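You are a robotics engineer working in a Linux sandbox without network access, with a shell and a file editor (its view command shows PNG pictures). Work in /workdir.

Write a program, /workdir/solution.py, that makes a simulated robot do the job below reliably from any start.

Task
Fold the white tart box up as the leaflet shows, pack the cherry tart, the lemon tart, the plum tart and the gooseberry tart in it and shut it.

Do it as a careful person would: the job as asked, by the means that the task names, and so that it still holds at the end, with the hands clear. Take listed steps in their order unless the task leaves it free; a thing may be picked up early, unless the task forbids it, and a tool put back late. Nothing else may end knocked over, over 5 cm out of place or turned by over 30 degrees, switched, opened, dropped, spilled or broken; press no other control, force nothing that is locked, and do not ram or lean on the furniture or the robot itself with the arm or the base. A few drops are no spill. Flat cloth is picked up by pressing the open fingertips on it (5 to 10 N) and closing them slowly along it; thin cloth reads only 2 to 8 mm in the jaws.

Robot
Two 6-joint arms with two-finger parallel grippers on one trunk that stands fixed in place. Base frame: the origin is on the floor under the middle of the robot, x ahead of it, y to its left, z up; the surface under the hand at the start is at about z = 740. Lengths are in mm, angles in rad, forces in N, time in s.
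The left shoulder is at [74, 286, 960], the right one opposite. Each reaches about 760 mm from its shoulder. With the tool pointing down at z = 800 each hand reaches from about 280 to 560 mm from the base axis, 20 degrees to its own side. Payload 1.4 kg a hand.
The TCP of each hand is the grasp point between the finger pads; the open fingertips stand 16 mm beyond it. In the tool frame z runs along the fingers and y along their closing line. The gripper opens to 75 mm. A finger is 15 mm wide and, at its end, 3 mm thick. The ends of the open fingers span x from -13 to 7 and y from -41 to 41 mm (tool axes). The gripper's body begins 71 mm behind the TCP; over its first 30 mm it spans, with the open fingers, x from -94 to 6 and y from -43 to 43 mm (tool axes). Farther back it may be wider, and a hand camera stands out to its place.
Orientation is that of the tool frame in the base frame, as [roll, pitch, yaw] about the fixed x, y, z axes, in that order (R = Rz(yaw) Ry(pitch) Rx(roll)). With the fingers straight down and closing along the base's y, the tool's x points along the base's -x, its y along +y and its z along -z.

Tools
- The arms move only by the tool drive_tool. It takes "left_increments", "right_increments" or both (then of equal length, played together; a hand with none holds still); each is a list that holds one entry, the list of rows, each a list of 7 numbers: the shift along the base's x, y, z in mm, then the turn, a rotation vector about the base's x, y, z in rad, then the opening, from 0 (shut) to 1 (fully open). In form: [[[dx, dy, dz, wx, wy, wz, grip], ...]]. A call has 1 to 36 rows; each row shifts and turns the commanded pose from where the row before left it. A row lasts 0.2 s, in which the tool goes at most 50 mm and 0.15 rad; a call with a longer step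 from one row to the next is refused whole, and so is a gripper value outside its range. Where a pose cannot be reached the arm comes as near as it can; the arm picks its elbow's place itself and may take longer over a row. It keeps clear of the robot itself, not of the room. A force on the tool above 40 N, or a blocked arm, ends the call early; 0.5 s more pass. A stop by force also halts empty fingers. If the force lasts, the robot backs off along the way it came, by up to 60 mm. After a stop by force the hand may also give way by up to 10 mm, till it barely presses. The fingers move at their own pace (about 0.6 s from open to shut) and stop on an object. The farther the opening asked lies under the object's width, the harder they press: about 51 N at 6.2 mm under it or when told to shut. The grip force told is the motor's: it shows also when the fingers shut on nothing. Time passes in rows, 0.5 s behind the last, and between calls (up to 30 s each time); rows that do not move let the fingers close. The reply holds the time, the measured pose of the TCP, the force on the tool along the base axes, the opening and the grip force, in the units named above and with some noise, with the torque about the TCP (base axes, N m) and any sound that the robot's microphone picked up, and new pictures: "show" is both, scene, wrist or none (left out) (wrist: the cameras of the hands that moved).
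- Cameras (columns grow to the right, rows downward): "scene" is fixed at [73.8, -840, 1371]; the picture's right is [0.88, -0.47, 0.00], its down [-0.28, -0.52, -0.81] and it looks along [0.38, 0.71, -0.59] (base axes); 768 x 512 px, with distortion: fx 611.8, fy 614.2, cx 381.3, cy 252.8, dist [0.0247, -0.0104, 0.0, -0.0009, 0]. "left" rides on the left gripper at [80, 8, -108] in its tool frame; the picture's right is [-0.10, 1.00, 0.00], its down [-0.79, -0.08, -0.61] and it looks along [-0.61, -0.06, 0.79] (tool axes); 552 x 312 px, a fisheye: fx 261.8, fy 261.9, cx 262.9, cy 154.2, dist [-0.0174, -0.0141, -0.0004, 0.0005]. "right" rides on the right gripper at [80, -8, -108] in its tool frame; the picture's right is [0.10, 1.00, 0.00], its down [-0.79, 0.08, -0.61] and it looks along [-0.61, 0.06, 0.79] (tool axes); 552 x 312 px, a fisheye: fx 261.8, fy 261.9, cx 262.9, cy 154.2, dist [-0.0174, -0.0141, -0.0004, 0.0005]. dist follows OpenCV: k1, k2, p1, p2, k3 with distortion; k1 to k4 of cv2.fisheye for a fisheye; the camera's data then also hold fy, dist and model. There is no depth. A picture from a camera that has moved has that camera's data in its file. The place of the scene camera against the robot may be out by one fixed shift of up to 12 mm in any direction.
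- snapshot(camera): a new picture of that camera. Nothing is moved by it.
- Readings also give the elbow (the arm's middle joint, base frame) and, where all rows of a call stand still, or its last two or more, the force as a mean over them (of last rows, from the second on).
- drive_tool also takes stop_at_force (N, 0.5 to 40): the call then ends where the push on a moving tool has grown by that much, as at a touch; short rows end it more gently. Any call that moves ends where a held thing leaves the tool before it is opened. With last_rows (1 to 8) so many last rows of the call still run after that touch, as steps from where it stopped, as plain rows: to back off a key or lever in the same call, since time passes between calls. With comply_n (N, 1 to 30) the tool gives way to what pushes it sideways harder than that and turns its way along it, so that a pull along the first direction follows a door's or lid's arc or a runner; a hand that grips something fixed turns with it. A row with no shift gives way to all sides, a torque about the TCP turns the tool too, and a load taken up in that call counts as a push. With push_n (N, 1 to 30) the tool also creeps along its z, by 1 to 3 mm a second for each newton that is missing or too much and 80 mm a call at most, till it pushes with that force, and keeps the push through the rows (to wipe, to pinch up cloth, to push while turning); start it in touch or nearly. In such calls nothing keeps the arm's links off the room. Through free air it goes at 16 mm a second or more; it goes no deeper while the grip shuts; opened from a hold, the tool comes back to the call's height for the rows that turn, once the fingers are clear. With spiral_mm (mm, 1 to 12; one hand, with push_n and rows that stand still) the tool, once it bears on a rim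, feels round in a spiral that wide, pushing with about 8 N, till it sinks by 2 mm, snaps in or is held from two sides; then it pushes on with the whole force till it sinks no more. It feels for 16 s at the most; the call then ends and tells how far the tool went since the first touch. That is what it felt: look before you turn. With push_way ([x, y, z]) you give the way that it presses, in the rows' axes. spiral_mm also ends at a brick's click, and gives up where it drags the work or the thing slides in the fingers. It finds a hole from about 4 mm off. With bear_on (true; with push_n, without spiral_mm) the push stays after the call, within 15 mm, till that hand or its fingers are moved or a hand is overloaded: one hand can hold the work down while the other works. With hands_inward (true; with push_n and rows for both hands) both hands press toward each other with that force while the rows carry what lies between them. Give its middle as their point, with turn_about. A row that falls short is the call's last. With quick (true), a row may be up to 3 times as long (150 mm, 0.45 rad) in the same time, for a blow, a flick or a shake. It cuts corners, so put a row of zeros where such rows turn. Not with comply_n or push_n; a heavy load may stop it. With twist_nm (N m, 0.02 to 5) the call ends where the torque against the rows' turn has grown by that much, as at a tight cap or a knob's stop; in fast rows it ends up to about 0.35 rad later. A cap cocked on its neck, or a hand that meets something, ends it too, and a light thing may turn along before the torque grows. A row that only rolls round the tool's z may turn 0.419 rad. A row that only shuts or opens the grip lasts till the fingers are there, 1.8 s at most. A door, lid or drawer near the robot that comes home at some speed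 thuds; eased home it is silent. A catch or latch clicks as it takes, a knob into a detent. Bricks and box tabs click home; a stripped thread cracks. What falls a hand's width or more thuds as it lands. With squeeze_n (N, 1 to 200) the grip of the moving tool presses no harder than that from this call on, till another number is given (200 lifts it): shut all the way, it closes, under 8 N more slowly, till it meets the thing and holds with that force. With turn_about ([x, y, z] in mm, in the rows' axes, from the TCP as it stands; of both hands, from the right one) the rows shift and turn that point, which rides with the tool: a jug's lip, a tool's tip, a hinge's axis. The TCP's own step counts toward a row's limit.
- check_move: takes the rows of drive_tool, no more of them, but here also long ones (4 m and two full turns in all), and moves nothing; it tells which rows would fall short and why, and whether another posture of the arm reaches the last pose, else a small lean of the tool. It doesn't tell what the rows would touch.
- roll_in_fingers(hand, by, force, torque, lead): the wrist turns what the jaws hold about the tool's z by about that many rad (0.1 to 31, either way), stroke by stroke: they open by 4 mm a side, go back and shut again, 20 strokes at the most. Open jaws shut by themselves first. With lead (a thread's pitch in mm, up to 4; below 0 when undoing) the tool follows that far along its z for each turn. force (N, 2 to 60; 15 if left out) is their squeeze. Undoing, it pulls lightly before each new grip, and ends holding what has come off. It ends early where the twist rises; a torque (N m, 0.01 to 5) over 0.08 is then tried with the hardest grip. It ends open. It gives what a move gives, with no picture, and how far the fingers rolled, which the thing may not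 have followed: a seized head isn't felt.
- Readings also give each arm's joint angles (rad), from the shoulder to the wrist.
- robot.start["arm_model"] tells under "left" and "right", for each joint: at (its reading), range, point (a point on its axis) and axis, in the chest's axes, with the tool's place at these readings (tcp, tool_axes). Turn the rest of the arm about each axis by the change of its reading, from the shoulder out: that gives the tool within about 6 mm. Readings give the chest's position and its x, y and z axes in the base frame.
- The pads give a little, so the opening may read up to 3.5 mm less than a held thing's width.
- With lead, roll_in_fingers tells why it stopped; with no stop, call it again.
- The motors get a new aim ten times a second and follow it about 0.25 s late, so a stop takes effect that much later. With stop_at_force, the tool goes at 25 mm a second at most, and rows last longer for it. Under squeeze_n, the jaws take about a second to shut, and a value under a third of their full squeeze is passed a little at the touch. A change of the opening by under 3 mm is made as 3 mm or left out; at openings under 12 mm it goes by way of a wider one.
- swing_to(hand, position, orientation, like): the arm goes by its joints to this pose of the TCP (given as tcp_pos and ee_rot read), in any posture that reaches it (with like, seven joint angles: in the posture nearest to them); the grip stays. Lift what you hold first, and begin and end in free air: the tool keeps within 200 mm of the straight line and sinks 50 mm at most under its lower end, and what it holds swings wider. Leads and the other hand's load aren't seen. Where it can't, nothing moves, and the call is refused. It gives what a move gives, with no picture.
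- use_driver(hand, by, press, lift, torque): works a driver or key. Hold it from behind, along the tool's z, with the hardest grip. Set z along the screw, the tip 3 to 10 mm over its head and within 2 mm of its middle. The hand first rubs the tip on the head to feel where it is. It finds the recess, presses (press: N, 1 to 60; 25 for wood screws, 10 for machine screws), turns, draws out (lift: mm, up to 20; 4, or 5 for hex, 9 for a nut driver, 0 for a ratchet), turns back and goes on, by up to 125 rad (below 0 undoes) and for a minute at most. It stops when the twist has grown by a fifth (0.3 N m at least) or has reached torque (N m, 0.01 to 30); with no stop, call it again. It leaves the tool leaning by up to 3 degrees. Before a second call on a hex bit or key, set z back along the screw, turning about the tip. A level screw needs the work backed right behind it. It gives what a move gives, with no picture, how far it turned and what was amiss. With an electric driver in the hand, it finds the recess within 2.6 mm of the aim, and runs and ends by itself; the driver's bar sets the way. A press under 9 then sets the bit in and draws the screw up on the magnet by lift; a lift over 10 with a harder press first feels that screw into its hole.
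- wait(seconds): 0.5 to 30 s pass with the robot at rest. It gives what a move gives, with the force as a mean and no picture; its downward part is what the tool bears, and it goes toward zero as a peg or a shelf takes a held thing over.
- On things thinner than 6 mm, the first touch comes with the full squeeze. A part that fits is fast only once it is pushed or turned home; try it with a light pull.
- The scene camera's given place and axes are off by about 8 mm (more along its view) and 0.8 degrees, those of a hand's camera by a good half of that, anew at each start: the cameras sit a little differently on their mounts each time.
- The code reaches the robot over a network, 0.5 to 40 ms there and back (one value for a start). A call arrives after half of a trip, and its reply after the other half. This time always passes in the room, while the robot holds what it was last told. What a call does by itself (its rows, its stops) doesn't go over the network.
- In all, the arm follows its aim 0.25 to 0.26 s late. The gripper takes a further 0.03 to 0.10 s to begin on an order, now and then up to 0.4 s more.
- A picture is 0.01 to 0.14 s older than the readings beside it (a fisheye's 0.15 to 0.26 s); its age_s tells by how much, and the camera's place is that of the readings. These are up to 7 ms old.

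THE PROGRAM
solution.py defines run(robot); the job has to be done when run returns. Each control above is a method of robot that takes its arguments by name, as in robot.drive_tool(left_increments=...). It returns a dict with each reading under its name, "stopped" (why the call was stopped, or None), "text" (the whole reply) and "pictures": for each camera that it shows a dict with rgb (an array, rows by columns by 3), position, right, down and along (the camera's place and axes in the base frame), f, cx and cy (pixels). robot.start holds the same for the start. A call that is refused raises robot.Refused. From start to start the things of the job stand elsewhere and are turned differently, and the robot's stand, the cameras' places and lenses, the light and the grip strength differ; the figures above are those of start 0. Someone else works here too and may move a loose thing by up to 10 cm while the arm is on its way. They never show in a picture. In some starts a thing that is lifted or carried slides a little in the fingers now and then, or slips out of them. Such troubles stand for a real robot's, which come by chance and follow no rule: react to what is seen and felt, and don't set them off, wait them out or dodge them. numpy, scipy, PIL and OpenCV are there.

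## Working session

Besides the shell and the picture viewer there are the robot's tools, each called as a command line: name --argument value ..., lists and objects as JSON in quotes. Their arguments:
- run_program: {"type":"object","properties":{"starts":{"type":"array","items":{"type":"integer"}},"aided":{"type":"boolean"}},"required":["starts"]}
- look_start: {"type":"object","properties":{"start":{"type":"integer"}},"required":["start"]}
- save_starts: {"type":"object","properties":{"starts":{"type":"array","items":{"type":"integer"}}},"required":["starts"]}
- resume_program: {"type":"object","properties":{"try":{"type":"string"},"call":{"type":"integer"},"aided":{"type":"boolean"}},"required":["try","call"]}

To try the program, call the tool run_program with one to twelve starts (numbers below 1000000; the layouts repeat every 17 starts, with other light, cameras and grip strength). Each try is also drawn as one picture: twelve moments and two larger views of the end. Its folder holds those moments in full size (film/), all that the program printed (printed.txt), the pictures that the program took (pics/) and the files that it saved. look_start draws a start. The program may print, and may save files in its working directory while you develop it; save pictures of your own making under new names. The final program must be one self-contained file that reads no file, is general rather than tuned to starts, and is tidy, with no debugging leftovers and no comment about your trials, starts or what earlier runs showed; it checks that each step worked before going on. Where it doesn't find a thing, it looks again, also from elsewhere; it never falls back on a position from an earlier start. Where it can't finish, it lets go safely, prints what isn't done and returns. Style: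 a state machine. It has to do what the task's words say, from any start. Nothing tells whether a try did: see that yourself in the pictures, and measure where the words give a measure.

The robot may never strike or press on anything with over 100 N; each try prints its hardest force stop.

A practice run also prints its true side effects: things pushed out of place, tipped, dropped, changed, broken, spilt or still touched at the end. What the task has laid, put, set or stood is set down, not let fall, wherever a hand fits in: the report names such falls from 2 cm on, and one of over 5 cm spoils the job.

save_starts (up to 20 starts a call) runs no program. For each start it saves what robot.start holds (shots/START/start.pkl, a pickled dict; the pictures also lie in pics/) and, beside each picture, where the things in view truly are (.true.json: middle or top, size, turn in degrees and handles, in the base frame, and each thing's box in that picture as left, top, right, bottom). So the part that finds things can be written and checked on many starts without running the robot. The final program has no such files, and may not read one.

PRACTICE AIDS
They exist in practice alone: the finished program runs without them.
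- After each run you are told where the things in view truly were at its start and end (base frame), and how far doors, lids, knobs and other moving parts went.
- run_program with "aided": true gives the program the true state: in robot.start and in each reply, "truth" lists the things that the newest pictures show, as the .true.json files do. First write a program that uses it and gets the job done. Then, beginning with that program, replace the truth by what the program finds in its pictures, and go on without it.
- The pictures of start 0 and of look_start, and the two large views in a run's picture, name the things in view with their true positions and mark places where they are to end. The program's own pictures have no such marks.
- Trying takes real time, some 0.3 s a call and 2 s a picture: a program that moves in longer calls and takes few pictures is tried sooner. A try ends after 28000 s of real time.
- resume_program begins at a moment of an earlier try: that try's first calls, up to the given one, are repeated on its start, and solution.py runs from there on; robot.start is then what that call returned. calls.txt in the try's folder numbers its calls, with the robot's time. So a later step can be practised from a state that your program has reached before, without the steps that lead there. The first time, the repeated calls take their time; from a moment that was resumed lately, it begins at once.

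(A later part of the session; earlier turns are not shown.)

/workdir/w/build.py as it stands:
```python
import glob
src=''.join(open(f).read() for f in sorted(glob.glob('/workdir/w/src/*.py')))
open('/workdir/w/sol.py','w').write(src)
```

```bash
cd /workdir/w; cat src/b_see.py
```

```text
# ---------------------------------------------------------------- the carton

CARD = 3.0


def mirrored(half):
    return half + [(-u, v) for u, v in half[::-1]]


def blank():
    """Each panel's parent, the way it points from its crease, and its outline in the flat blank.

    The carton's frame has its origin in the middle of the floor, u across it and v toward the front wall.
    """
    panels = {
        'floor': (None, (0, 0), mirrored([(81.5, -84.8), (81.5, 88.2)])),
        'front': ('floor', (0, 1), mirrored([(81, 88.2), (81, 139.2)])),
        'rim': ('front', (0, 1), mirrored([(80, 139.2), (80, 146.3)])),
        'inner': ('rim', (0, 1), mirrored([(79.5, 146.3), (77, 196.5), (61.5, 196.5), (60, 199.6),
                                           (29.5, 199.6), (28, 196.5)])),
        'back': ('floor', (0, -1), mirrored([(81, -84.8), (81, -135.8)])),
        'lid': ('back', (0, -1), mirrored([(77.5, -135.8), (77.5, -298.8)])),
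        'flap': ('lid', (0, -1), mirrored([(73, -298.8), (61.3, -342.3)]))}
    for name, s in (('near', -1), ('far', 1)):
        side = name + ' side'
        for part, parent, out, outline in (
                (' side', 'floor', (s, 0), [(81.5, 85), (133.6, 85), (133.6, -81.3), (81.5, -81.3)]),
                (' front ear', side, (0, 1), [(84, 85), (84, 145.5), (122.3, 145.5), (132, 126), (132, 85)]),
                (' back ear', side, (0, -1), [(84, -81.3), (84, -139.3), (122, -139.3), (131.7, -119), (131.7, -81.3)]),
                (' wing', 'lid', (s, 0), [(77.5, -292), (121.3, -275.3), (121.3, -189), (110, -168), (101, -156.5),
                                          (92, -147.5), (84, -143.3), (77.5, -141.5)])):
            panels[name + part] = parent, out, [(s * u, v) for u, v in outline]
    return panels


class Panel:
    def __init__(self, name, parent, out, outline):
        self.name, self.index, self.parent = name, INDEX[name], INDEX.get(parent)
        self.outline = np.c_[outline, np.zeros(len(outline))]
        self.out = vec(*out, 0)
        self.hinge = self.outline[0]
        self.axis = np.cross(self.out, Z)
        self.length = ((self.outline - self.hinge) @ self.out).max()
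        self.chain = {self.index} | (PANELS[parent].chain if parent else set())

    def holds(self, spots):
        a = self.outline[:, None]
        b = np.roll(a, -1, 0)
        u, v = spots[:, 0], spots[:, 1]
        cut = a[..., 0] + (v - a[..., 1]) * (b[..., 0] - a[..., 0]) / (b[..., 1] - a[..., 1] + 1e-12)
        return (((a[..., 1] > v) != (b[..., 1] > v)) & (u < cut)).sum(0) % 2 == 1


INDEX = {name: i for i, name in enumerate(blank())}
PANELS = {}
for _name, _spec in blank().items():
    PANELS[_name] = Panel(_name, *_spec)
FOLDS = list(PANELS.values())[1:]
MOVES = np.array([[i in p.chain for i in range(len(PANELS))] for p in PANELS.values()], float)
CUT, CREASE, SLOT = range(3)


def panel_frames(angles):
    """Turn and shift that take each panel from the flat blank to its place at these fold angles."""
    R, t = np.tile(np.eye(3), (len(PANELS), 1, 1)), np.tile(Z * CARD / 2, (len(PANELS), 1))
    for p in FOLDS:
        R[p.index] = R[p.parent] @ turn(p.axis, angles[p.index])
        t[p.index] = t[p.parent] + (R[p.parent] - R[p.index]) @ p.hinge
    return R, t


def edge_marks(step=7.0):
    """Spots along all cuts, creases and slots: panel, kind, place, direction and outward normal."""
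    marks = [(0, SLOT, s * u, 82, 0, *X, *Y) for s in (-1, 1) for u in range(33, 58, 6)]
    for p in PANELS.values():
        ends = np.roll(p.outline, -1, 0)
        sense = np.sign(np.cross(p.outline, ends)[:, 2].sum())
        for a, b in zip(p.outline, ends):
            n = round(np.linalg.norm(b - a) / step)
            for x in (a + (b - a) * (k + 0.5) / n for k in range(n)):
                if not any(c.parent == p.index and abs((x - c.hinge) @ c.out) < 0.1
                           and (x - c.outline[0]) @ (x - c.outline[-1]) < 0 for c in FOLDS):
                    creased = p.parent is not None and abs((x - p.hinge) @ p.out) < 0.1
                    marks.append((p.index, CREASE if creased else CUT, *x, *unit(b - a),
                                  *np.cross(unit(b - a), Z) * sense))
    marks = np.array(marks)
    return marks[:, 0].astype(int), marks[:, 1].astype(int), marks[:, 2:5], marks[:, 5:8], marks[:, 8:]


OWNER, KIND, SPOT, ALONG, OUTWARD = edge_marks()


def first_hit(frames, eye, spots):
    """For rays from the eye through the spots: the panel met first (or -1), and how far on, the spot being at 1."""
    depth, who = np.full(len(spots), np.inf), np.full(len(spots), -1)
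    for p, R, t in zip(PANELS.values(), *frames):
        e, d = (eye - t) @ R, (spots - eye) @ R
        k = (np.sign(e[2]) * CARD / 2 - e[2]) / np.where(np.abs(d[:, 2]) < 1e-9, 1e-9, d[:, 2])
        hit = (k > 0) & (k < depth) & p.holds(e + k[:, None] * d)
        depth[hit], who[hit] = k[hit], p.index
    return who, depth


# ---------------------------------------------------------------- pictures

OUTLINE, OVERLAP, GROOVE, BEND, RAW = range(5)
EDGE_NOISE = vec(0.6, 1.2, 1.0, 1.5, 0.8)
FINGER_ENDS = np.array([vec(6, -40, 17), vec(6, 40, 17)])
Edges = namedtuple('Edges', 'mark spot look place across pixel normal')


class View:
    """A picture from a hand's fisheye camera."""

    def __init__(self, picture):
        self.rgb = picture['rgb']
        self.focal, self.centre = vec(picture['f'], picture['fy']), vec(picture['cx'], picture['cy'])
        self.dist = picture['dist']
        log = np.log(cv2.GaussianBlur(self.rgb.astype(np.float32), (0, 0), 0.7) + 4)
        lum, warm = log.mean(2), log[..., 0] - log[..., 2]
        bright = lum > np.percentile(lum, 88)
        lum, warm = lum - np.median(lum[bright]), warm - np.percentile(warm[bright], 30)
        self.light = np.exp(lum)
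        self.card = np.clip((0.5 - warm) / 0.25, 0, 1) * np.clip((lum + 0.95) / 0.3, 0, 1)
        robot = cv2.morphologyEx(np.uint8((lum < -0.75) & (warm < 0.3)), cv2.MORPH_OPEN, np.ones((5, 5)))
        self.hidden = np.float32(cv2.dilate(robot, np.ones((7, 7))))

    def spread(self, angle):
        k, a = self.dist, np.minimum(angle * angle, 2.6)
        return 1 + a * (k[0] + a * (k[1] + a * (k[2] + a * k[3])))

    def project(self, c):
        r = np.hypot(c[..., 0], c[..., 1]) + 1e-9
        angle = np.arctan2(r, c[..., 2])
        return c[..., :2] * (angle * self.spread(angle) / r)[..., None] * self.focal + self.centre

    def rays(self, pixels):
        m = (pixels - self.centre) / self.focal
        angle = r = np.linalg.norm(m, axis=-1, keepdims=True) + 1e-9
        for _ in range(8):
            angle = r / self.spread(angle)
        return np.concatenate([m * np.sin(angle) / r, np.cos(angle)], -1)

    @staticmethod
    def sample(image, pixels, outside=0):
        grid = np.float32(pixels).reshape(-1, pixels.shape[-2], 2)
        return cv2.remap(np.float32(image), grid, None, cv2.INTER_LINEAR,
                         borderValue=outside).reshape(pixels.shape[:-1])

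    def finger_end(self, guess):
        """The pixel of a dark fingertip's end, if it stands against something light."""
        x0, y0 = int(guess[0]) - 30, int(guess[1]) - 32
        patch = cv2.resize(np.float32(self.rgb[y0:y0 + 75, x0:x0 + 60, 0]), None, fx=4, fy=4,
                           interpolation=cv2.INTER_CUBIC)
        dark = np.percentile(patch[-40:], 15)
        level = dark * 1.3 + 5
        for _ in range(2):
            mask = cv2.morphologyEx(np.uint8(patch < level), cv2.MORPH_OPEN, np.ones((5, 5)))
            count, labels, stats, _ = cv2.connectedComponentsWithStats(mask)
            k = 1 + np.argmax(stats[1:, 4]) if count > 1 else 0
            top = stats[k, 1]
            if top < 24:
                return None
            x = np.nonzero(labels[top:top + 8] == k)[1].mean()
            behind = np.median(patch[top - 20:top - 8, max(int(x) - 10, 0):int(x) + 10])
            level = (dark + behind) / 2
        end = vec(x0 + (x + 0.5) / 4 - 0.5, y0 + top / 4 - 0.5)
        return end if behind > 2 * dark and self.card[int(end[1]) - 5, int(end[0])] > 0.7 else None

    def edges(self, R, eye, angles, in_picture=True):
        """The carton's edges that a camera with axes R at `eye` (both in the carton's frame) should show."""
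        frames = panel_frames(angles)
        placed = lambda v: np.einsum('nij,nj->ni', frames[0][OWNER], v)
        dot = lambda a, b: (a * b).sum(1)
        along, outward, face = placed(ALONG), placed(OUTWARD), frames[0][OWNER][:, :, 2]
        place = placed(SPOT) + frames[1][OWNER]
        ray = unit(place - eye)
        across = unit(np.cross(along, ray))
        across *= np.sign(dot(across, outward))[:, None]
        lip = np.outer(-np.sign(dot(ray, face)), Z * CARD / 2)
        place = place + placed(lip)
        far = np.linalg.norm(place - eye, axis=1)
        depth = first_hit(frames, eye, place - 0.6 * outward)[1]
        seen = (1 - depth) * far < 3 + CARD / np.maximum(np.abs(dot(ray, face)), 0.15)
        step = across * far[:, None] / self.focal[0]
        behind, depth = first_hit(frames, eye, place + 2 * step)
        free = (behind < 0) & (first_hit(frames, eye, place + 5 * step)[0] < 0)
        flat = (np.abs(angles[OWNER]) < 17) | (KIND == SLOT)
        raw = (KIND == CUT) & (-dot(ray, outward) * CARD * self.focal[0] / far > 1.2)
        look = np.select([free, raw, KIND == CUT, flat], [OUTLINE, RAW, OVERLAP, GROOVE], BEND)
        seen &= ~((look == OVERLAP) & (((depth - 1) * far < 6) | (behind < 0))) & (np.abs(dot(ray, along)) < 0.95)
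        seen &= (look != RAW) | ((depth - 1) * far > 5)
        pixel = self.project((place - eye) @ R)
        normal = unit(self.project((place + along - eye) @ R) - pixel)[:, ::-1] * (-1, 1)
        normal *= np.sign(dot(self.project((place + across - eye) @ R) - pixel, normal))[:, None]
        if in_picture:
            seen &= self.sample(self.hidden, pixel, 1) < 0.5
        return Edges(*(a[seen] for a in (np.arange(len(seen)), SPOT + lip, look, place, across, pixel, normal)))

    def evidence(self, edges, reach):
        """Up to four offsets across each edge at which the picture shows such an edge, and how clearly."""
        line = edges.pixel[:, None] + np.arange(-reach - 4, reach + 5)[:, None] * edges.normal[:, None]
        aside = (edges.normal[:, ::-1] * (2, -2))[:, None]

        def profile(image, outside=0):
            values = sum(self.sample(image, line + j * aside, outside) for j in (-1, 0, 1)) / 3
            return lambda j: values[:, 4 + j:values.shape[1] - 4 + j]
        light, card, hidden = profile(self.light), profile(self.card), profile(self.hidden, 1)
        level = np.maximum(light(-2), light(2)) + 1e-3
        drop = (light(-1) - light(1)) / level
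        outline = drop.clip(0) * (card(-3) - card(3)).clip(0, 1) / 0.15
        overlap = np.abs(drop) * np.maximum(card(-3), card(3)) / 0.06
        groove = (np.minimum(light(-4), light(4)) - light(0)).clip(0) / level * np.minimum(card(-4), card(4)) / 0.05
        raw = drop.clip(0) * card(-3) / 0.15
        sign = np.choose(edges.look[:, None], [outline, overlap, groove, np.maximum(overlap, groove), raw])
        sign *= hidden(0) < 0.1
        a, b, c = sign[:, :-2], sign[:, 1:-1], sign[:, 2:]
        peaks = np.where((b > a) & (b >= c), b, 0)
        best = np.argsort(-peaks, 1)[:, :4]
        a, b, c, peaks = (np.take_along_axis(x, best, 1) for x in (a, b, c, peaks))
        offset = best + 1 - reach + 0.5 * (a - c) / np.minimum(a - 2 * b + c, -1e-6)
        return offset.clip(-reach, reach), np.tanh(peaks) ** 2

    def fit(self, R0, eye0, angles0, spread, unsure=()):
        """Fits the camera's turn and shift and the fold angles, whose prior covariance is `spread`.

        Gives the change, the information that the picture holds, the edges and how well each was matched.
        """
        y, prior = np.zeros(len(spread)), np.linalg.inv(spread)
        for reach in (40, 20, 10, 6, 4):
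            R, eye, angles = rot(y[:3]) @ R0, eye0 + y[3:6], angles0 + y[6:]
            edges = self.edges(R, eye, angles)
            if len(edges.mark) < 10:
                return 0 * y, 0 * prior, edges, np.zeros(len(edges.mark))
            offset, clarity = self.evidence(edges, reach)
            clarity[MOVES[OWNER[edges.mark]][:, list(unsure)].any(1)] = 0
            slope = np.stack([((self.project((edges.place + d - eye) @ R) - edges.pixel) * edges.normal).sum(1)
                              for d in np.eye(3) / 10], 1) * 10
            J = np.c_[-np.cross(edges.place - eye, slope), -slope, MOVES[OWNER[edges.mark]]]
            J[:, 6] = 0
            for p, Rp, tp in zip(FOLDS, *(f[1:] for f in panel_frames(angles))):
                swing = np.cross(Rp @ p.axis, edges.place - Rp @ p.hinge - tp)
                J[:, 6 + p.index] *= np.radians((swing * slope).sum(1))
            step, doubt = np.zeros(len(y)), np.sqrt(np.einsum('ni,ij,nj->n', J, spread, J))
            for width in reach * vec(0.6, 0.45, 0.35, 0.25, 0.2):
                sigma = np.hypot(EDGE_NOISE[edges.look], np.minimum(width, doubt))
                miss = offset - (J @ step)[:, None]
                odds = clarity * np.exp(-0.5 * (miss / sigma[:, None]) ** 2)
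                weight = odds.sum(1) / (odds.sum(1) + 0.08) / sigma ** 2 / 3
                miss = (odds * miss).sum(1) / (odds.sum(1) + 1e-9)
                info = J.T @ (J * weight[:, None])
                step = step + np.linalg.solve(info + prior, J.T @ (weight * miss) - prior @ (y + step))
            y = y + step
        return y, info, edges, (clarity * (np.abs(offset - (J @ step)[:, None]) < 2)).max(1)


# ---------------------------------------------------------------- keeping track

ARM_DOUBT = np.r_[[0.04] * 6, [0.002] * 3, [0.004] * 3, [0.01] * 3, [4.5] * 3]
BOX, ANGLES = 36, 42
GOOD_FIT = 0.62


class Tracker:
    """A Kalman filter over the arms' errors, the carton's pose and its fold angles.

    An arm's errors are its joints' offsets, their play, and the turn and shift of its camera on the mount.
    """

    def __init__(self, arms, start):
        self.arms = arms
        self.origin, self.R = vec(420, 50, TABLE), np.eye(3)
        self.angles = np.zeros(len(PANELS))
        self.P = np.diag(np.r_[ARM_DOUBT, ARM_DOUBT, [1e-4] * 3, [0.3] * 3, [0.3] * len(PANELS)] ** 2)
        self.last_q = {h: arms[h].q for h in HANDS}
        self.fingers_seen = dict.fromkeys(HANDS, 0)
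        self.mount = {}
        for h in HANDS:
            arm, p = arms[h], start['pictures'][h]
            axes = Rotation.from_matrix(np.array([p['right'], p['down'], p['along']]).T).as_matrix()
            self.mount[h] = arm.axes.T @ axes, arm.axes.T @ (p['position'] - arm.tcp)

    def __getitem__(self, name):
        return self.angles[INDEX[name]]

    def at(self, *spot):
        return self.origin + self.R @ np.hstack(spot)

    def placed(self, name, spot, folds=()):
        """Where a spot of the flat blank lies, and how its panel is turned, with some folds set to other angles."""
        angles = self.angles.copy()
        for fold, angle in dict(folds).items():
            angles[INDEX[fold]] = angle
        R, t = (f[INDEX[name]] for f in panel_frames(angles))
        return self.at(R @ spot + t), self.R @ R

    def moved(self, shift, twist):
        """The carton as it would lie after a shift and a twist."""
        twin = copy.copy(self)
        twin.origin, twin.R = self.origin + shift, turn(Z, twist) @ self.R
        return twin

    def gap(self, spheres, skipped):
        """The least distance from a hand's hull to the panels that stand up."""
        least = np.inf
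        local = (spheres - self.origin) @ self.R
        for p, R, t in zip(PANELS.values(), *panel_frames(self.angles)):
            if p.name not in skipped and (p.outline @ R[2] + t[2]).max() > 10:
                c = (local - t) @ R
                away = np.linalg.norm(c - c.clip(p.outline.min(0), p.outline.max(0)), axis=-1)
                least = min(least, (away - HULL_RADIUS).min())
        return least

    def expect(self, name, angle, doubt):
        i = ANGLES + INDEX[name]
        self.angles[INDEX[name]] = angle
        self.P[i] = self.P[:, i] = 0
        self.P[i, i] = doubt ** 2

    def loosen(self, shift=0.0, yaw=0.0, folds=0.0):
        self.P[BOX:, BOX:] += np.diag(np.r_[0, 0, np.radians(yaw), shift, shift, 0, [folds] * len(PANELS)] ** 2)

    def camera_in_tool(self, hand):
        (axes, eye), errors = self.mount[hand], self.arms[hand].errors
        return rot(errors[12:15]) @ axes, eye + errors[15:]

    def camera(self, hand):
        """The camera's axes and place in the base frame."""
        arm = self.arms[hand]
        tcp, R = arm.forward(arm.true_joints())[:2]
        axes, eye = self.camera_in_tool(hand)
        return R @ axes, tcp + R @ eye

    def local(self, hand):
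        axes, eye = self.camera(hand)
        return self.R.T @ axes, self.R.T @ (eye - self.origin)

    def correct(self, change):
        for k, h in enumerate(HANDS):
            self.arms[h].errors += change[18 * k:18 * k + 18]
        self.R = rot(change[BOX:BOX + 3]) @ self.R
        self.origin = self.origin + change[BOX + 3:ANGLES]
        self.angles = self.angles + change[ANGLES:]

    def forget_play(self, hand):
        """The play in the joints is drawn anew, the more so the farther the arm has gone."""
        arm, k = self.arms[hand], 18 * HANDS.index(hand)
        play = slice(k + 6, k + 12)
        keep = 0.97 * np.exp(-np.linalg.norm(arm.q - self.last_q[hand]) / 0.8)
        self.last_q[hand] = arm.q
        arm.errors[6:12] *= keep
        self.P[play] *= keep
        self.P[:, play] *= keep
        self.P[play, play] += (1 - keep ** 2) * np.diag(ARM_DOUBT[6:12] ** 2)

    def see_fingers(self, hand, view):
        """Ties the camera to the fingertips, where both show clearly."""
        if self.fingers_seen[hand] >= 3 or self.arms[hand].opening < OPEN - 1:
            return
        axes, eye = self.camera_in_tool(hand)
        show = lambda d: view.project((FINGER_ENDS - eye - d[3:]) @ rot(d[:3]) @ axes).ravel()
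        expected = show(np.zeros(6))
        ends = [view.finger_end(p) for p in expected.reshape(2, 2)]
        if any(e is None for e in ends):
            return
        H, k = np.zeros((4, len(self.P))), 18 * HANDS.index(hand)
        H[:, k + 12:k + 18] = np.array([show(d) - expected for d in np.eye(6) / 1000]).T * 1000
        miss, S = np.ravel(ends) - expected, H @ self.P @ H.T + np.eye(4) * 0.7 ** 2
        if miss @ np.linalg.solve(S, miss) < 16:
            gain = self.P @ H.T @ np.linalg.inv(S)
            self.correct(gain @ miss)
            self.P -= gain @ S @ gain.T
            self.fingers_seen[hand] += 1

    def sensitivity(self, hand):
        """How the camera's pose in the carton's frame, and the fold angles, follow from the state."""
        arm, k = self.arms[hand], 18 * HANDS.index(hand)
        _, R, points, axes = arm.forward(arm.true_joints())
        eye = self.camera(hand)[1]
        H = np.zeros((6 + len(PANELS), len(self.P)))
        H[:6, k:k + 6] = H[:6, k + 6:k + 12] = np.r_[axes.T, np.cross(axes, eye - points).T]
        H[:3, k + 12:k + 15] = H[3:6, k + 15:k + 18] = R
        H[:6, BOX:ANGLES] = -np.eye(6)
        H[3:6, BOX:BOX + 3] = -np.cross(np.eye(3), eye - self.origin).T
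        H[:3], H[3:6] = self.R.T @ H[:3], self.R.T @ H[3:6]
        H[6:, ANGLES:] = np.eye(len(PANELS))
        return H

    def scan(self, hand, view, ranges):
        """Tries each doubtful fold through its range of angles, and keeps the one that the picture bears out."""
        H = self.sensitivity(hand)
        R, eye = self.local(hand)
        y = view.fit(R, eye, self.angles, H @ self.P @ H.T, unsure=[INDEX[name] for name in ranges])[0]
        R, eye = rot(y[:3]) @ R, eye + y[3:6]
        for name, (low, high) in ranges.items():
            i, angles, scores = INDEX[name], self.angles + y[6:], {}
            for angles[i] in np.arange(low, high + 1, 3.0):
                edges = view.edges(R, eye, angles)
                offset, clarity = view.evidence(edges, 6)
                match = (clarity * np.exp(-0.5 * (offset / 2.5) ** 2)).max(1)
                scores[angles[i]] = np.where(edges.look == OUTLINE, match - 0.5, (match - 0.3) / 2).sum()
            self.expect(name, max(scores, key=scores.get), 3)
            self.scores = scores

    def see_carton(self, hand, view):
        """Fits the carton to a picture and takes the fit in if it is good; gives the share of outline matched."""
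        H = self.sensitivity(hand)
        S = H @ self.P @ H.T
        y, info, edges, matched = view.fit(*self.local(hand), self.angles, S)
        clear = np.isin(edges.look, (OUTLINE, RAW))
        ways = [clear & (np.abs(ALONG[edges.mark, k]) > 0.6) for k in (0, 1)]
        share = min((matched[w].sum() + 1.5) / (w.sum() + 3) for w in ways)
        self.last = edges, matched, y, info
        if share > GOOD_FIT:
            gain = self.P @ H.T @ np.linalg.inv(S)
            self.correct(gain @ y)
            self.P -= gain @ (S - np.linalg.inv(np.linalg.inv(S) + info)) @ gain.T
            self.P = (self.P + self.P.T) / 2
        return share

    def search(self, views, reach, twist, step=10.0):
        """Moves the carton to where, within this reach and twist, its outline best parts light from dark."""
        shifts = np.arange(-reach, reach + 1, step)
        shifts = np.array([vec(u, v, 0) for u in shifts for v in shifts])
        twists = np.arange(-twist, twist + 1, 4.0)
        score = np.zeros((len(twists), len(shifts)))
        for hand, view in views.items():
            R, eye = self.local(hand)
            edges = view.edges(R, eye, self.angles, in_picture=False)
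            pick = np.flatnonzero(edges.look == OUTLINE)[::3]
            spots = np.r_[edges.place[pick] - 12 * edges.across[pick], edges.place[pick] + 12 * edges.across[pick]]
            lightness = cv2.blur((2 * view.card - 1) * (1 - view.hidden), (5, 5))
            for row, angle in zip(score, twists):
                seen = view.sample(lightness, view.project(((spots @ turn(Z, angle).T - eye) @ R)[None]
                                                           + (shifts @ R)[:, None]))
                row += np.minimum(seen[:, :len(pick)], -seen[:, len(pick):]).sum(1)
        i, j = np.unravel_index(np.argmax(score), score.shape)
        self.origin, self.R = self.at(shifts[j]), self.R @ turn(Z, twists[i])
        self.loosen(shift=10, yaw=3)
```

```bash
cd /workdir/w; cat src/d_plan.py src/e_job.py; cat harness.py
```

```text
# ---------------------------------------------------------------- ways of working the card

def rest_angle(bent):
    """Where a crease comes to rest after it has been bent this far."""
    return max(0.0, 0.55 * bent - 5)


def fold_steps(length, inside, start, most, end):
    """Fold angle, roll and opening while the outer finger turns a panel over, the inner one standing `inside`."""
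    height, roll, stuck, steps = length * sin(start), 0.0, True, []
    for angle in np.arange(start, end, 2.0):
        edge = vec(inside + length * cos(angle), length * sin(angle))
        on_face = np.degrees(np.arctan2(27 * sin(angle) + 1.5, inside + 27 * cos(angle)))
        if angle - roll < 90:
            stuck = stuck and np.hypot(*edge) > height + 5 and angle - roll <= 60
            if stuck:
                wanted = np.degrees(np.arctan2(edge[1], edge[0]) - np.arcsin(height / np.hypot(*edge)))
                if wanted > most and angle - roll < 50:
                    break
                stuck = wanted <= most
                roll = min(wanted, most)
            else:
                roll = min(most, max(roll, min(roll + 1.5, on_face)))
            width = edge @ vec(cos(roll), sin(roll))
        else:
            roll = min(roll + 1.5, most, on_face)
            width = inside * sin(angle) / sin(angle - roll)
            if inside * sin(roll) / sin(angle - roll) < 14 or edge @ vec(cos(roll), sin(roll)) < 4:
                break
        steps.append((angle, roll, width + 1.5 * sin(min(angle, 90))))
    return steps


def reach_and_bend(box, name):
    """How far a panel reaches from its crease and how far it is bent; the rim counts with the inner wall."""
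    names = ['rim', 'inner'] if name == 'rim' else [name]
    return sum(PANELS[n].length for n in names) - 3 * (name == 'rim'), sum(box[n] for n in names)


class Bite:
    """One hand across a crease: the inner finger pins the card down, the outer one turns the panel over."""

    def __init__(self, box, name, hand, along, flip, pitch, most):
        self.name, self.hand, self.variant = name, hand, (hand, along, flip, pitch, most)
        panel, (length, start) = PANELS[name], reach_and_bend(box, name)
        self.touched = [p.name for p in FOLDS if panel.index in p.chain] + [n for n in PANELS if 'ear' in n and name == 'rim']
        start = np.clip(start, 0, 80)
        flat = start < 7
        out, axis = box.R @ panel.out, box.R @ panel.axis
        crease = box.at(panel.hinge * np.abs(panel.out) + along * np.abs(panel.axis) + Z * CARD)
        R = box.R @ ori(flip + 90 * abs(panel.out[0]), pitch)
        corner = 7 if pitch > 0 else -10
        if flat:
            R = turn(Z, 10 * np.sign(corner * np.cross(out, R[:, 0])[2])) @ R
        sense = np.sign(out @ R[:, 1])
        inside = min(OPEN - 4 - length * cos(start), length + 9)
        end = 149 if 'side' in name else 161
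        steps = fold_steps(length, inside, start, min(most, 24) if flat else most, end)
        self.reached = steps[-1][0]
        pinning, self.squeeze, lead = (25, 17, 12) if flat else (19, 10, 8) if start < 50 else (14, 14, 3)

        def way(roll, width, asked, press=0.0, lift=0.0, share=1.0, aside=0.0):
            pin = Way(crease - (inside + 1.5 - aside) * out + lift * Z, turn(axis, roll) @ R, asked,
                      -press * Z - press * np.clip(0.22 - roll / 120, 0, 0.22) * out,
                      vec(corner, -sense * (width / 2 + 1.5), 16))
            return by_point(pin, pin.point * (1, 2 * share - 1, 1))

        dip, aside = -4.0 if flat else -1.0, 10 * sin(start)
        self.hover = way(0, OPEN, OPEN, lift=max(45, length * sin(start) + 20), aside=aside)
        self.near = way(dip, OPEN, OPEN, lift=11, aside=aside)
        self.land = [way(dip, OPEN, OPEN, lift=5), way(dip, OPEN, OPEN, 5, share=0.6),
                     way(dip, OPEN, OPEN, pinning, share=0.85)]
        asked, marks = OPEN, steps[:1]
        for step in steps:
            if abs(step[1] - marks[-1][1]) > 3.5 or marks[-1][2] - step[2] > 3.5 or step is steps[-1]:
                marks.append(step)
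        self.work = [way(dip * part, steps[0][2], steps[0][2] - min(less, lead), pinning, share=0.85) for part, less in (
            (1, 4), (0.95, 4), (0.9, 4), (0.8, 8), (0.65, 8), (0.5, 12), (0.35, 12), (0.2, 12))[::1 if flat else 3]]
        for angle, roll, width in marks:
            wanted = width - np.interp(angle - roll, (25, 80), (lead, 1))
            if wanted < asked - 3:
                asked = wanted
            self.work.append(way(roll, width, asked, pinning))
        self.axis, self.out, self.crease, self.sense, self.corner = axis, out, crease, sense, corner
        if inside > length + 4 and end > 160:
            self.reached, grip = 180, inside - 29
            self.work += [way(12, grip + 1, grip, 12, share=0.6), way(6, grip, grip, 16, share=0.3),
                          way(2, grip, grip, 18, share=0.15), way(1, grip, grip, 18, share=0.15)]
            marks = [(0, 17, 64), (0, 23, grip + 14), (0, 23, grip + 4), (0, 16, grip - 4), (0, 6, grip - 8)]
        else:
            marks = marks[::-3][::-1]
        self.leave = [way(roll, min(OPEN, width + 8), min(OPEN, width + 8), 12) for _, roll, width in marks[::-1]]
        self.leave += [way(0, OPEN, OPEN, 8), way(0, OPEN, OPEN, lift=5), way(0, OPEN, OPEN, lift=15, aside=aside),
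                       way(0, OPEN, OPEN, lift=72, aside=aside)]

    def ways(self):
        return [self.hover, self.near, self.land[-1]] + self.work[::-3] + self.leave[::2]


def bites(box, name):
    along = {'side': (0, -30, 30, -60, 60), 'wing': (-232, -208, -258), 'flap': (0, -40, 40), 'rim': (0, -10, 10)}
    pitches = (-5, 5) if reach_and_bend(box, name)[1] < 7 else (-5, 5, -20, 20)
    for most in (38, 33, 29):
        yield [Bite(box, name, *variant, most)
               for variant in itertools.product(HANDS, along[name.split()[-1]], (0, 180), pitches)]


class Hold:
    """Shut fingers press the carton down."""
    touched = ()

    def __init__(self, box, hand, v, yaw, pitch, roll, force=12):
        self.hand, self.variant = hand, (hand, v, yaw, pitch, roll, force)
        R = box.R @ turn(X, roll) @ ori(yaw, pitch)
        way = lambda lift, press=0: Way(box.at(0, v, CARD + lift), R, 0, -press * Z, vec(7 if pitch > 0 else -3, 0, 16))
        self.hover, self.near, self.press = way(75), way(10), way(0, force)

    def ways(self):
        return [self.hover, self.press]


def holds(box, hand, places, force=12):
    side = 1 if hand == 'left' else -1
    return [Hold(box, hand, v, side * yaw, pitch, -side * roll, force)
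            for v, yaw, pitch, roll in itertools.product(places, (-70, -35, 0, 35), (5, 20), (0, 15, 28))]


class Drag:
    """Shut fingers press on the carton and slide it over the table."""
    touched = ()

    def __init__(self, box, shift, twist, *variant):
        self.hand, self.variant = variant[0], variant
        first, *rest = (Hold(box.moved(shift * share, twist * share), *variant) for share in (0, 0.25, 0.5, 0.75, 1))
        self.hover, self.near, self.last = first.hover, first.near, rest[-1]
        self.work = [first.press._replace(force=-4 * Z), first.press._replace(force=-11 * Z)]
        for a, b in zip([first] + rest, rest):
            self.work.append(b.press._replace(force=-11 * Z + 5.5 * unit(b.press.at - a.press.at)))
        self.leave = [self.last.press._replace(force=0 * Z), self.last.near, self.last.hover]

    def ways(self):
        return [self.hover, self.work[1], self.work[-1], self.last.hover]


class EarTwist:
    """The jaws take an ear by its upper edge and turn it about its crease."""

    def __init__(self, box, name, hand, flip, lean, upright, ahead):
        self.name, self.hand, self.variant = name, hand, (hand, flip, lean, upright, ahead)
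        ear = PANELS[name]
        side = FOLDS[ear.parent - 1]
        self.touched = (name, side.name)
        down = -cos(lean) * side.out - sin(lean) * ear.out
        axes = np.array([np.cross(flip * Z, down), flip * Z, down]).T

        def way(angle, opening, lift=0.0, lead=0.0, stand=upright):
            at = box.placed(name, 132 * side.out + ear.hinge * Y + 33 * ear.out, {name: angle, side.name: stand})[0]
            R = box.placed(name, ear.hinge, {name: angle + lead, side.name: stand})[1] @ axes
            return Way(at + lift * Z, R, opening, point=vec(-4, 0, 0))

        first, stand = np.clip(box[name], 0, 90), box[side.name]
        self.hover, self.near = (way(first, OPEN, 60, ahead, stand), way(first, 36, 0, ahead, stand))
        self.take = [way(first + ahead / 2, 0, 0, ahead / 2, stand)] * 6
        self.work = [way(angle, 0) for angle in np.linspace(first + ahead + 8, 152, 14)]
        self.leave = [way(angle, 0) for angle in (135, 120, 105, 90)] + [way(88, 30)] * 3 + [way(88, 30, 40),
                                                                                        way(88, OPEN, 60)]

    def ways(self):
        return [self.hover, self.near] + self.work[::-3] + self.leave[-1:]


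def ear_twists(box, name):
    for ahead in (0, 18, 32):
        yield [EarTwist(box, name, *variant, ahead)
               for variant in itertools.product(HANDS, (1, -1), (0, 14, -14, 26), (78, 87))]


class WallRoll:
    """A fingertip raises the front wall and rolls the inner wall over the ears; then the jaws press both together."""
    touched = ('front', 'rim', 'inner', 'near front ear', 'far front ear')

    def __init__(self, box, hand, u, flip, pitch, lean):
        self.hand, self.variant = hand, (hand, u, flip, pitch, lean)
        crease = PANELS['front'].hinge[1]

        def way(inward, z, opening=0.0, share=1.0, push=(0, 0)):
            R = box.R @ turn(X, -lean * share) @ ori(flip, pitch)
            tip = vec(7 if pitch > 0 else -10, -np.sign(box.R[:, 1] @ R[:, 1]) * (opening / 2 + 1.5), 16)
            return Way(box.at(u, crease - inward, z), R, opening, box.R @ vec(0, -push[0], push[1]), tip)

        self.hover, self.near = way(-122, 75), way(-122, 5.5)
        self.lift = [way(-93, 5.5)] + [way(-91 * cos(a), 1.5 + 91 * sin(a), 0, 1 - a / 250, 2.5 * vec(sin(a), cos(a)))
                                       for a in range(10, 95, 12)]
        self.roll = [way(23, 83, 32, 0.6, (1, -3)), way(33, 68, 43, 0.6, (0, -5)), way(37, 57, 46, 0.6, (0, -10)),
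                     way(35, 46, 38, 0.5, (0, -14)), way(30, 37, 30, 0.3, (0, -14)), way(19, 32, 19, 0.1, (0, -10))]
        self.pinch = [way(9.5, 28, 9.5, 0, (0, -2))._replace(opening=0)] * 8
        self.leave = [way(20, 23, 31, 0)] * 3 + [way(20, 70, 31, 0), way(42, 85, OPEN, 0)]

    def ways(self):
        return [self.hover, self.near] + self.lift[::2] + self.roll[::2] + self.pinch[:1] + self.leave[-1:]


def wall_rolls(box):
    for lean in (25, 16):
        yield [WallRoll(box, *variant, lean) for variant in itertools.product(HANDS, (42,), (0, 180), (5, -5, 18, -18))]


class RimPress:
    """Shut fingers, set across the front wall, press its top down so that the tabs go into their slots."""
    touched = ('front', 'rim', 'inner', 'near front ear', 'far front ear')

    def __init__(self, box, hand, u, yaw, pitch, roll):
        self.hand, self.variant = hand, (hand, u, yaw, pitch, roll)
        R = box.R @ turn(X, pitch) @ turn(Y, roll) @ ori(yaw)
        way = lambda lift, press=0, back=0: Way(box.at(u, 84 - back, 57 + lift), R, 0, -press * Z, vec(-3, 0, 16))
        self.hover, self.near, self.press = way(25, back=60), way(12), way(-2, 26)

    def ways(self):
        return [self.hover, self.near, self.press]


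def rim_presses(box, hand):
    return [RimPress(box, hand, *variant) for variant in itertools.product(
        (-70, -55), (-60, 50, 70, 90, 110, 130), (0, 10, 20), (-15, -25, -35, -42))]


# ---------------------------------------------------------------- the job

def gap(a, b):
    """The least distance between the hulls of the two arms, each in several postures."""
    return (cdist(a.reshape(-1, 3), b.reshape(-1, 3))
            - np.tile(HULL_RADIUS, len(a))[:, None] - np.tile(HULL_RADIUS, len(b))).min()


class Job(Rig):

    def room(self, plan):
        """The least margin, roughly in mm, that a plan keeps to the arm's limits, the robot's plate and the carton."""
        arm, least, hulls, told = self.arms[plan.hand], 40, [], []
        for way in plan.ways():
            q, torque, room = arm.solve(way)
            least = min(least, room)
            if least < 0:
                return least
            hulls.append(arm.hull(q, way.opening))
            told += [arm.hull(q + torque / SERVO, way.opening)] if torque.any() else []
        plan.hulls = np.array(hulls + told)
        plate = np.hypot(np.maximum(plan.hulls[..., 0] - 155, 0), np.maximum(np.abs(plan.hulls[..., 2] - 850) - 15, 0))
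        return min(least, (plate - HULL_RADIUS).min(), self.box.gap(np.array(hulls), plan.touched) + 10)

    def choose(self, groups, enough=12):
        """The roomiest plan of the first group that has one with room enough."""
        best, most = None, 0
        for group in groups:
            for plan in group:
                room = self.room(plan)
                if room > most:
                    best, most = plan, room
            if most > enough:
                break
        if not best:
            raise Trouble('the carton is out of reach')
        return best

    def choose_pair(self, helpers, groups, enough=12):
        """Plans for a helping hand and a working hand that leave room for each other."""
        best, most, ranked = None, 0, {}
        rank = lambda plans, n: sorted((x for x in ((self.room(p), p) for p in plans) if x[0] > 0), key=lambda x: -x[0])[:n]
        for group in groups:
            for room, plan in rank(group, 6):
                hand = other(plan.hand)
                if hand not in ranked:
                    ranked[hand] = rank(helpers(hand), 100)
                for spare, helper in ranked[hand]:
                    least = min(room, spare, gap(helper.hulls, plan.hulls))
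                    if least > most:
                        best, most = (helper, plan), least
            if most > enough:
                break
        if not best:
            raise Trouble('the carton is out of reach')
        print('pair %.0f' % most, best[0].variant, best[1].variant)
        return best

    def park(self, hand):
        if self.arms[hand].tcp[2] < 950 or self.arms[hand].tcp[1] * self.arms[hand].side < 350:
            self.go({hand: Way(vec(290, 400 * self.arms[hand].side, 960), ori(0, 10), OPEN)})

    def above(self, hand, way, height=110):
        """The way point lifted clear of the carton, and drawn back as far as the arm needs for that."""
        way = way._replace(at=way.at + Z * max(0, TABLE + height - way.at[2]))
        inward = unit((self.arms[hand].root - way.at) * (1, 1, 0))
        for back in range(0, 100, 10):
            drawn = way._replace(at=way.at + back * inward, R=turn(np.cross(Z, inward), back / 4) @ way.R)
            if self.arms[hand].solve(drawn)[2] > 6:
                return drawn
        return way

    def go(self, goals):
        now = {h: self.arms[h].here(goals[h].point) for h in goals}
        if any(np.linalg.norm(now[h].at - g.at) > 45 or np.linalg.norm(rotvec(now[h].R @ g.R.T)) > 0.5
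               for h, g in goals.items()):
            self.swing({h: self.above(h, now[h]) for h in goals})
            self.swing({h: self.above(h, g) for h, g in goals.items()})
        self.follow({h: [g, g] for h, g in goals.items()})

    def back_off(self, goals):
        """Takes hands that were stopped into free air, and finds out where their commands stand."""
        self.swing(goals)
        self.settle(goals)

    def look(self, hand, ranges=None):
        """Takes a picture and finds the carton in it; the folds in `ranges` may lie anywhere between two angles."""
        box, view = self.box, self.view(hand)
        before = box.origin, box.R
        for attempt in range(2):
            if attempt:
                box.search({hand: view}, 70, 16)
                ranges = {name: (0, high) for name, (_, high) in (ranges or {}).items()}
            if ranges:
                box.scan(hand, view, ranges)
            self.q = box.see_carton(hand, view)
            if self.q > GOOD_FIT:
                return True
        box.origin, box.R = before
        return False

    def survey(self, ranges=None, reach=140, twist=28):
        """Finds the carton anew, from high up and with both cameras."""
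        box = self.box
        for x, y in ((400, 190), (340, 230), (440, 170)):
            self.go({h: Way(vec(x, box.at(0, -60, 0)[1] + y * a.side, 960), ori(-10 * a.side), OPEN)
                     for h, a in self.arms.items()})
            views = {h: self.view(h) for h in HANDS}
            box.search(views, reach, twist)
            found = False
            for h in HANDS:
                if ranges:
                    box.scan(h, views[h], ranges)
                found |= box.see_carton(h, views[h]) > GOOD_FIT
            if found:
                return
        raise Trouble('the carton is not to be seen')

    def find_blank(self):
        self.survey(reach=200, twist=44)
        for hand, v in (('right', -150), ('left', 20)):
            self.park(other(hand))
            for yaw, height in ((25, 110), (-15, 60)):
                self.go({hand: Way(self.box.at(-30, v, height), self.box.R @ ori(yaw * self.arms[hand].side, 10), OPEN)})
                self.look(hand)

    def crease(self, name, wanted):
        """Bites a panel over again and again, until it stands up by itself."""
        box, plan, ranges = self.box, None, None
        for _ in range(12):
            plan = plan and Bite(box, name, *plan.variant)
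            if not plan or self.room(plan) < 12:
                plan = self.choose(bites(box, name))
            hand = plan.hand
            self.park(other(hand))
            self.go({hand: plan.hover})
            if not self.look(hand, ranges):
                self.note(name)
                self.survey(ranges)
                continue
            self.note(name)
            start = reach_and_bend(box, name)[1]
            if start > wanted:
                return
            plan, ranges = Bite(box, name, *plan.variant), None
            if self.room(plan) < 0:
                continue
            self.follow({hand: [plan.hover]})
            self.settle({hand: plan.near})
            bent = self.follow({hand: plan.land}, step=8) and self.trace(plan, squeeze_n=plan.squeeze)
            if bent and plan.reached > 120:
                self.robot.wait(seconds=25)
            if not (bent and self.follow({hand: plan.leave}, step=10, squeeze_n=200)):
                self.back_off({hand: plan.leave[-1]})
            box.loosen(shift=5, yaw=2, folds=0.5)
            if name == 'rim':
                box.expect('rim', rest_angle(plan.reached / 2), 3)
                box.expect('inner', rest_angle(plan.reached / 2), 5)
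                ranges = {'inner': (-6, 30)}
            else:
                box.expect(name, max(start, rest_angle(plan.reached)), 10)
                ranges = {name: (max(start - 6, 0), box[name] + 18)}
        raise Trouble('the %s does not stand up' % name)

    def hold(self, plan):
        self.go({plan.hand: plan.hover})
        self.look(plan.hand)
        plan = Hold(self.box, *plan.variant)
        self.follow({plan.hand: [plan.hover, plan.near]})
        self.follow({plan.hand: [plan.press._replace(force=-4 * Z), plan.press]}, step=6)
        return plan

    def release(self, plan):
        self.follow({plan.hand: [plan.near._replace(at=plan.press.at), plan.near, plan.hover]}, step=20)

    def drag(self, shift, twist=0):
        box = self.box
        drags = lambda hand: [Drag(box, shift, twist, *hold.variant)
                              for hold in holds(box, hand, [20 if hand == 'left' else -215])]
        plans = self.choose_pair(drags, [drags('left')])
        self.go({p.hand: p.hover for p in plans})
        self.follow({p.hand: [p.near] for p in plans})
        self.follow({p.hand: p.work for p in plans}, step=7)
        self.follow({p.hand: p.leave for p in plans}, step=20)
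        goal = box.moved(shift, twist)
        box.origin, box.R = goal.origin, goal.R
        box.loosen(shift=8, yaw=3)
        for hand in HANDS:
            self.look(hand)

    def fold_ear(self, name):
        box = self.box
        hold, plan = self.choose_pair(lambda hand: holds(box, hand, (40, 112, 170) if hand == 'left' else (-40, -120, -230)),
                                      ear_twists(box, name))
        hand = plan.hand
        self.park(hand)
        hold = self.hold(hold)
        self.go({hand: plan.hover})
        self.look(hand)
        self.note(name)
        plan = EarTwist(box, name, *plan.variant)
        self.follow({hand: [plan.hover, plan.near._replace(at=plan.near.at + 30 * Z)]})
        self.settle({hand: plan.near})
        self.follow({hand: plan.take + plan.work}, step=10, squeeze_n=28)
        self.robot.peek(box)
        self.robot.wait(seconds=20)
        self.follow({hand: plan.leave}, step=12, squeeze_n=200)
        box.loosen(shift=3, yaw=1.5, folds=1)
        box.expect(name, 85, 10)
        self.look(hand, {name: (30, 110)})
        self.release(hold)
        self.note(name)
import sys,os,pickle,time,copy,glob
sys.path.insert(0,'/workdir/w'); exec(open('/workdir/w/build.py').read())
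import sol
from sol import *
np.set_printoptions(suppress=True,precision=1,linewidth=220)
SH={'right side':'near side','left side':'far side','right front ear':'near front ear','left front ear':'far front ear','right back ear':'near back ear','left back ear':'far back ear','front wall':'front','wall top':'rim','inner wall':'inner','back wall':'back','lid':'lid','right lid wing':'near wing','left lid wing':'far wing','lid flap':'flap'}
AB={n:''.join(w[0] for w in n.split()).upper() if ' ' in n else n[:2] for n in PANELS}
class Tap:
    strict=True; mute=()
    def __init__(s,robot,n=0):
        s.robot=robot; s.start=robot.start; s.Refused=robot.Refused; s.n=n; s.T={}; s.fresh=set(); s.f=open('tap.pkl','wb'); s.note('start',{},robot.start)
    def note(s,name,k,r):
        if r.get('truth'): s.fresh=set()
        for t in r.get('truth') or []:
            n=t['name'].replace('white tart box','').strip() or 'box'; n=SH.get(n,n); s.T[n]=t; s.fresh.add(n)
        pickle.dump((s.n,name,k,dict(r)),s.f); s.f.flush(); s.r=r
        ex=[l for l in r.get('text','').split('\n') if l and not l.startswith(('t:','left_','right_','chest','left joints','right joints','pictures','stops so far','stopped in'))]
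        if name=='drive_tool' and (ex or r.get('stopped')): print('  #%d >>'%s.n,r.get('stopped'),' | '.join(ex)[:260])
        if s.strict and r.get('stopped'): s.peek(); raise SystemExit
    def __getattr__(s,name):
        f=getattr(s.robot,name)
        def call(**k):
            s.n+=1; r=f(**k); s.note(name,k,r); return r
        return call
    def true(s,box=None):
        b=s.T.get('box')
        if not b: return ''
        y=(b['yaw'])%360-180; c=np.array(b['centre'][:2])-turn(Z,y)[:2,1]*1.8
        o='%s y%d%s'%(c.round(0).astype(int).tolist(),y,' tilt%d'%b['tilt'] if b['tilt'] else '')
        if box is not None: o+=' est %s y%.1f'%(box.origin[:2].round(0).astype(int).tolist(),np.degrees(np.arctan2(box.R[1,0],box.R[0,0])))
        for n in list(PANELS)[1:]:
            t=s.T[n]['now'] if n in s.fresh else None; e=box[n] if box is not None else 0
            if (abs(t or 0)>2 or (abs(e)>2 and (t is not None or box is not None))) and AB[n] not in s.mute: o+=' %s=%s'%(AB[n],'?' if t is None else '%.0f'%t)+('/%.0f'%e if box is not None else '')
        return o
    def peek(s,box=None,tag=''):
        s.snapshot(camera='scene'); print('#%d %s'%(s.n,tag),s.true(box))
def save(job,tap):
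    job.robot=None; r=job.reply; job.reply={k:v for k,v in r.items() if k!='pictures'}
    pickle.dump(job,open('ck_%d.pkl'%tap.n,'wb')); job.robot=tap
def load(run,n,robot):
    job=pickle.load(open(glob.glob('/workdir/runs/%s*/ck_%d.pkl'%(run,n))[0],'rb')); job.robot=Tap(robot,n)
    if type(robot).__name__=='Fake': robot.adopt(job)
    return job,job.robot
def calls(run):
    f=open(glob.glob('/workdir/runs/%s*/tap.pkl'%run)[0],'rb')
    while True:
        try: yield pickle.load(f)
        except EOFError: return
def draw(view,last,k=2):
    im=cv2.resize(view.rgb[:,:,::-1],None,fx=k,fy=k,interpolation=cv2.INTER_CUBIC).copy(); e,g=last[:2]
    for p,c,g in zip(e.pixel,e.look,g): cv2.circle(im,tuple(int(x) for x in (p+0.5)*k),2 if g<0.4 else 1,(0,0,255) if g<0.4 else [(0,255,0),(255,0,0),(255,255,0),(255,0,255),(0,255,255)][c],-1)
    return im

def measure(j,h,name=None):
    """true tool pose in the carton's frame from one picture, without touching the tracker"""
    v=View(j.robot.snapshot(camera=h)['pictures'][h]); R,e=j.box.local(h); ang=j.box.angles.copy()
    for n in PANELS:
        if n in j.robot.fresh: ang[INDEX[n]]=j.robot.T[n]['now']
    y,info,ed,m=v.fit(R,e,ang,np.diag(np.r_[[0.02]*3,[6]*3,[1]*15]**2)); A,c=j.box.camera_in_tool(h); Rt=rot(y[:3])@R@A.T
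    return e+y[3:6]-Rt@c,Rt,y,m[ed.look==0].mean()
sol.save=save

def note(j,name):
    t=j.robot; save(j,t); print('  #%d q%.2f %s %.0f/%.0f'%(t.n,getattr(j,'q',0),AB[name],t.T[name]['now'] if name in t.fresh else -99,j.box[name]))
def state(s,p,w):
    h=p.hand; a=s.arms[h]; B=s.box.R
    t,R,y,q=measure(s,h); o=B.T@p.out
    tip=lambda k:t+R@vec(p.corner,k*p.sense*(a.opening/2+1.5),16)-B.T@(p.crease-s.box.origin)
    pin,ou=tip(-1),tip(1)
    print(' | th%.0f r%.0f/%.0f w%.0f/%.0f g%.0f in%.0f z%.0f sl%.0f'%(s.robot.T.get(p.name,{'now':-99})['now'],np.degrees(np.arcsin(R[2,1]*p.sense)),np.degrees(np.arcsin(w.R[2,1]*p.sense)),a.opening,w.opening,s.reply[h+'_grip_force'],-pin@o,pin[2],y[3:6]@o),end='')
def trace(s,p,**k):
    h=p.hand; print(h[0],*p.variant[1:],'plan %.0f'%p.reached,end='')
    n=len(p.work); cuts=[n]
    for i,e in zip([0]+cuts,cuts):
        if not s.follow({h:p.work[i:e]},step=8,**k): return False
        state(s,p,p.work[e-1])
    return True
Job.note=note; Job.trace=trace

def watch(j,h,miss,force):
    B=j.box.R.T; print(B@miss,B@force,'w%.0f g%.0f'%(j.arms[h].opening,j.reply[h+'_grip_force']),end=' '); j.robot.peek()
Rig.watch=watch
```

```bash
cd /workdir; ls runs/060_start14 runs/060_start14/film runs/060_start14/pics | head -60; cat runs/060_start14/printed.txt | tail -30; ls w/leaf.png; python -c "
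from PIL import Image; print(Image.open('w/leaf.png').size)"
```

```text
runs/060_start14:
calls.txt
ck_469.pkl
film
film.png
pics
printed.txt
solution.py
tap.pkl

runs/060_start14/film:
00_877s.png
01_908s.png
02_908s.png
03_909s.png
04_912s.png
05_915s.png
06_915s.png
07_917s.png
08_920s.png
09_922s.png
10_922s.png
11_922s.png

runs/060_start14/pics:
499_left.json
499_left.png
508_scene.json
508_scene.png
510_scene.json
510_scene.png
514_scene.json
514_scene.png
518_scene.json
518_scene.png
522_scene.json
522_scene.png
526_scene.json
526_scene.png
528_scene.json
528_scene.png
529_left.json
529_left.png
530_right.json
530_right.png
[-1.8  4.6 -1.5] [-0.1 -0.7 -2.3] w32 g0 #449  [388, 55] y-13 fr=91 ri=14 in=37 NS=77 NFE=93
[-0.8 -2.7 -0.7] [-0.3  1.  -5.1] w44 g1 #451  [388, 55] y-13 fr=92 ri=18 in=55 NS=77 NFE=96
[-0.7 -2.9 -2.6] [  1.1  -0.1 -11.1] w44 g1 #455  [388, 55] y-13 fr=91 ri=12 in=81 NS=79 NFE=95
[-2.6  0.9 -4.1] [  2.8  -1.9 -15.6] w38 g1 #459  [388, 55] y-13 fr=91 ri=13 in=100 NS=81 NFE=92
[-2.9  1.5 -7.9] [  3.3  -2.8 -15.4] w31 g6 #463  [388, 55] y-13 fr=90 ri=17 in=111 NS=83 NFE=90
[ -3.1   2.2 -10.5] [  3.7  -2.2 -15.4] w21 g19 #467  [388, 55] y-13 fr=90 ri=32 in=117 NS=86 NFE=90
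[ 3.1 -1.1  5.6] w9 g26 #469  [388, 55] y-13 fr=91 ri=56 in=123 NS=87 NFE=90
w/leaf.png
(1300, 1400)
```

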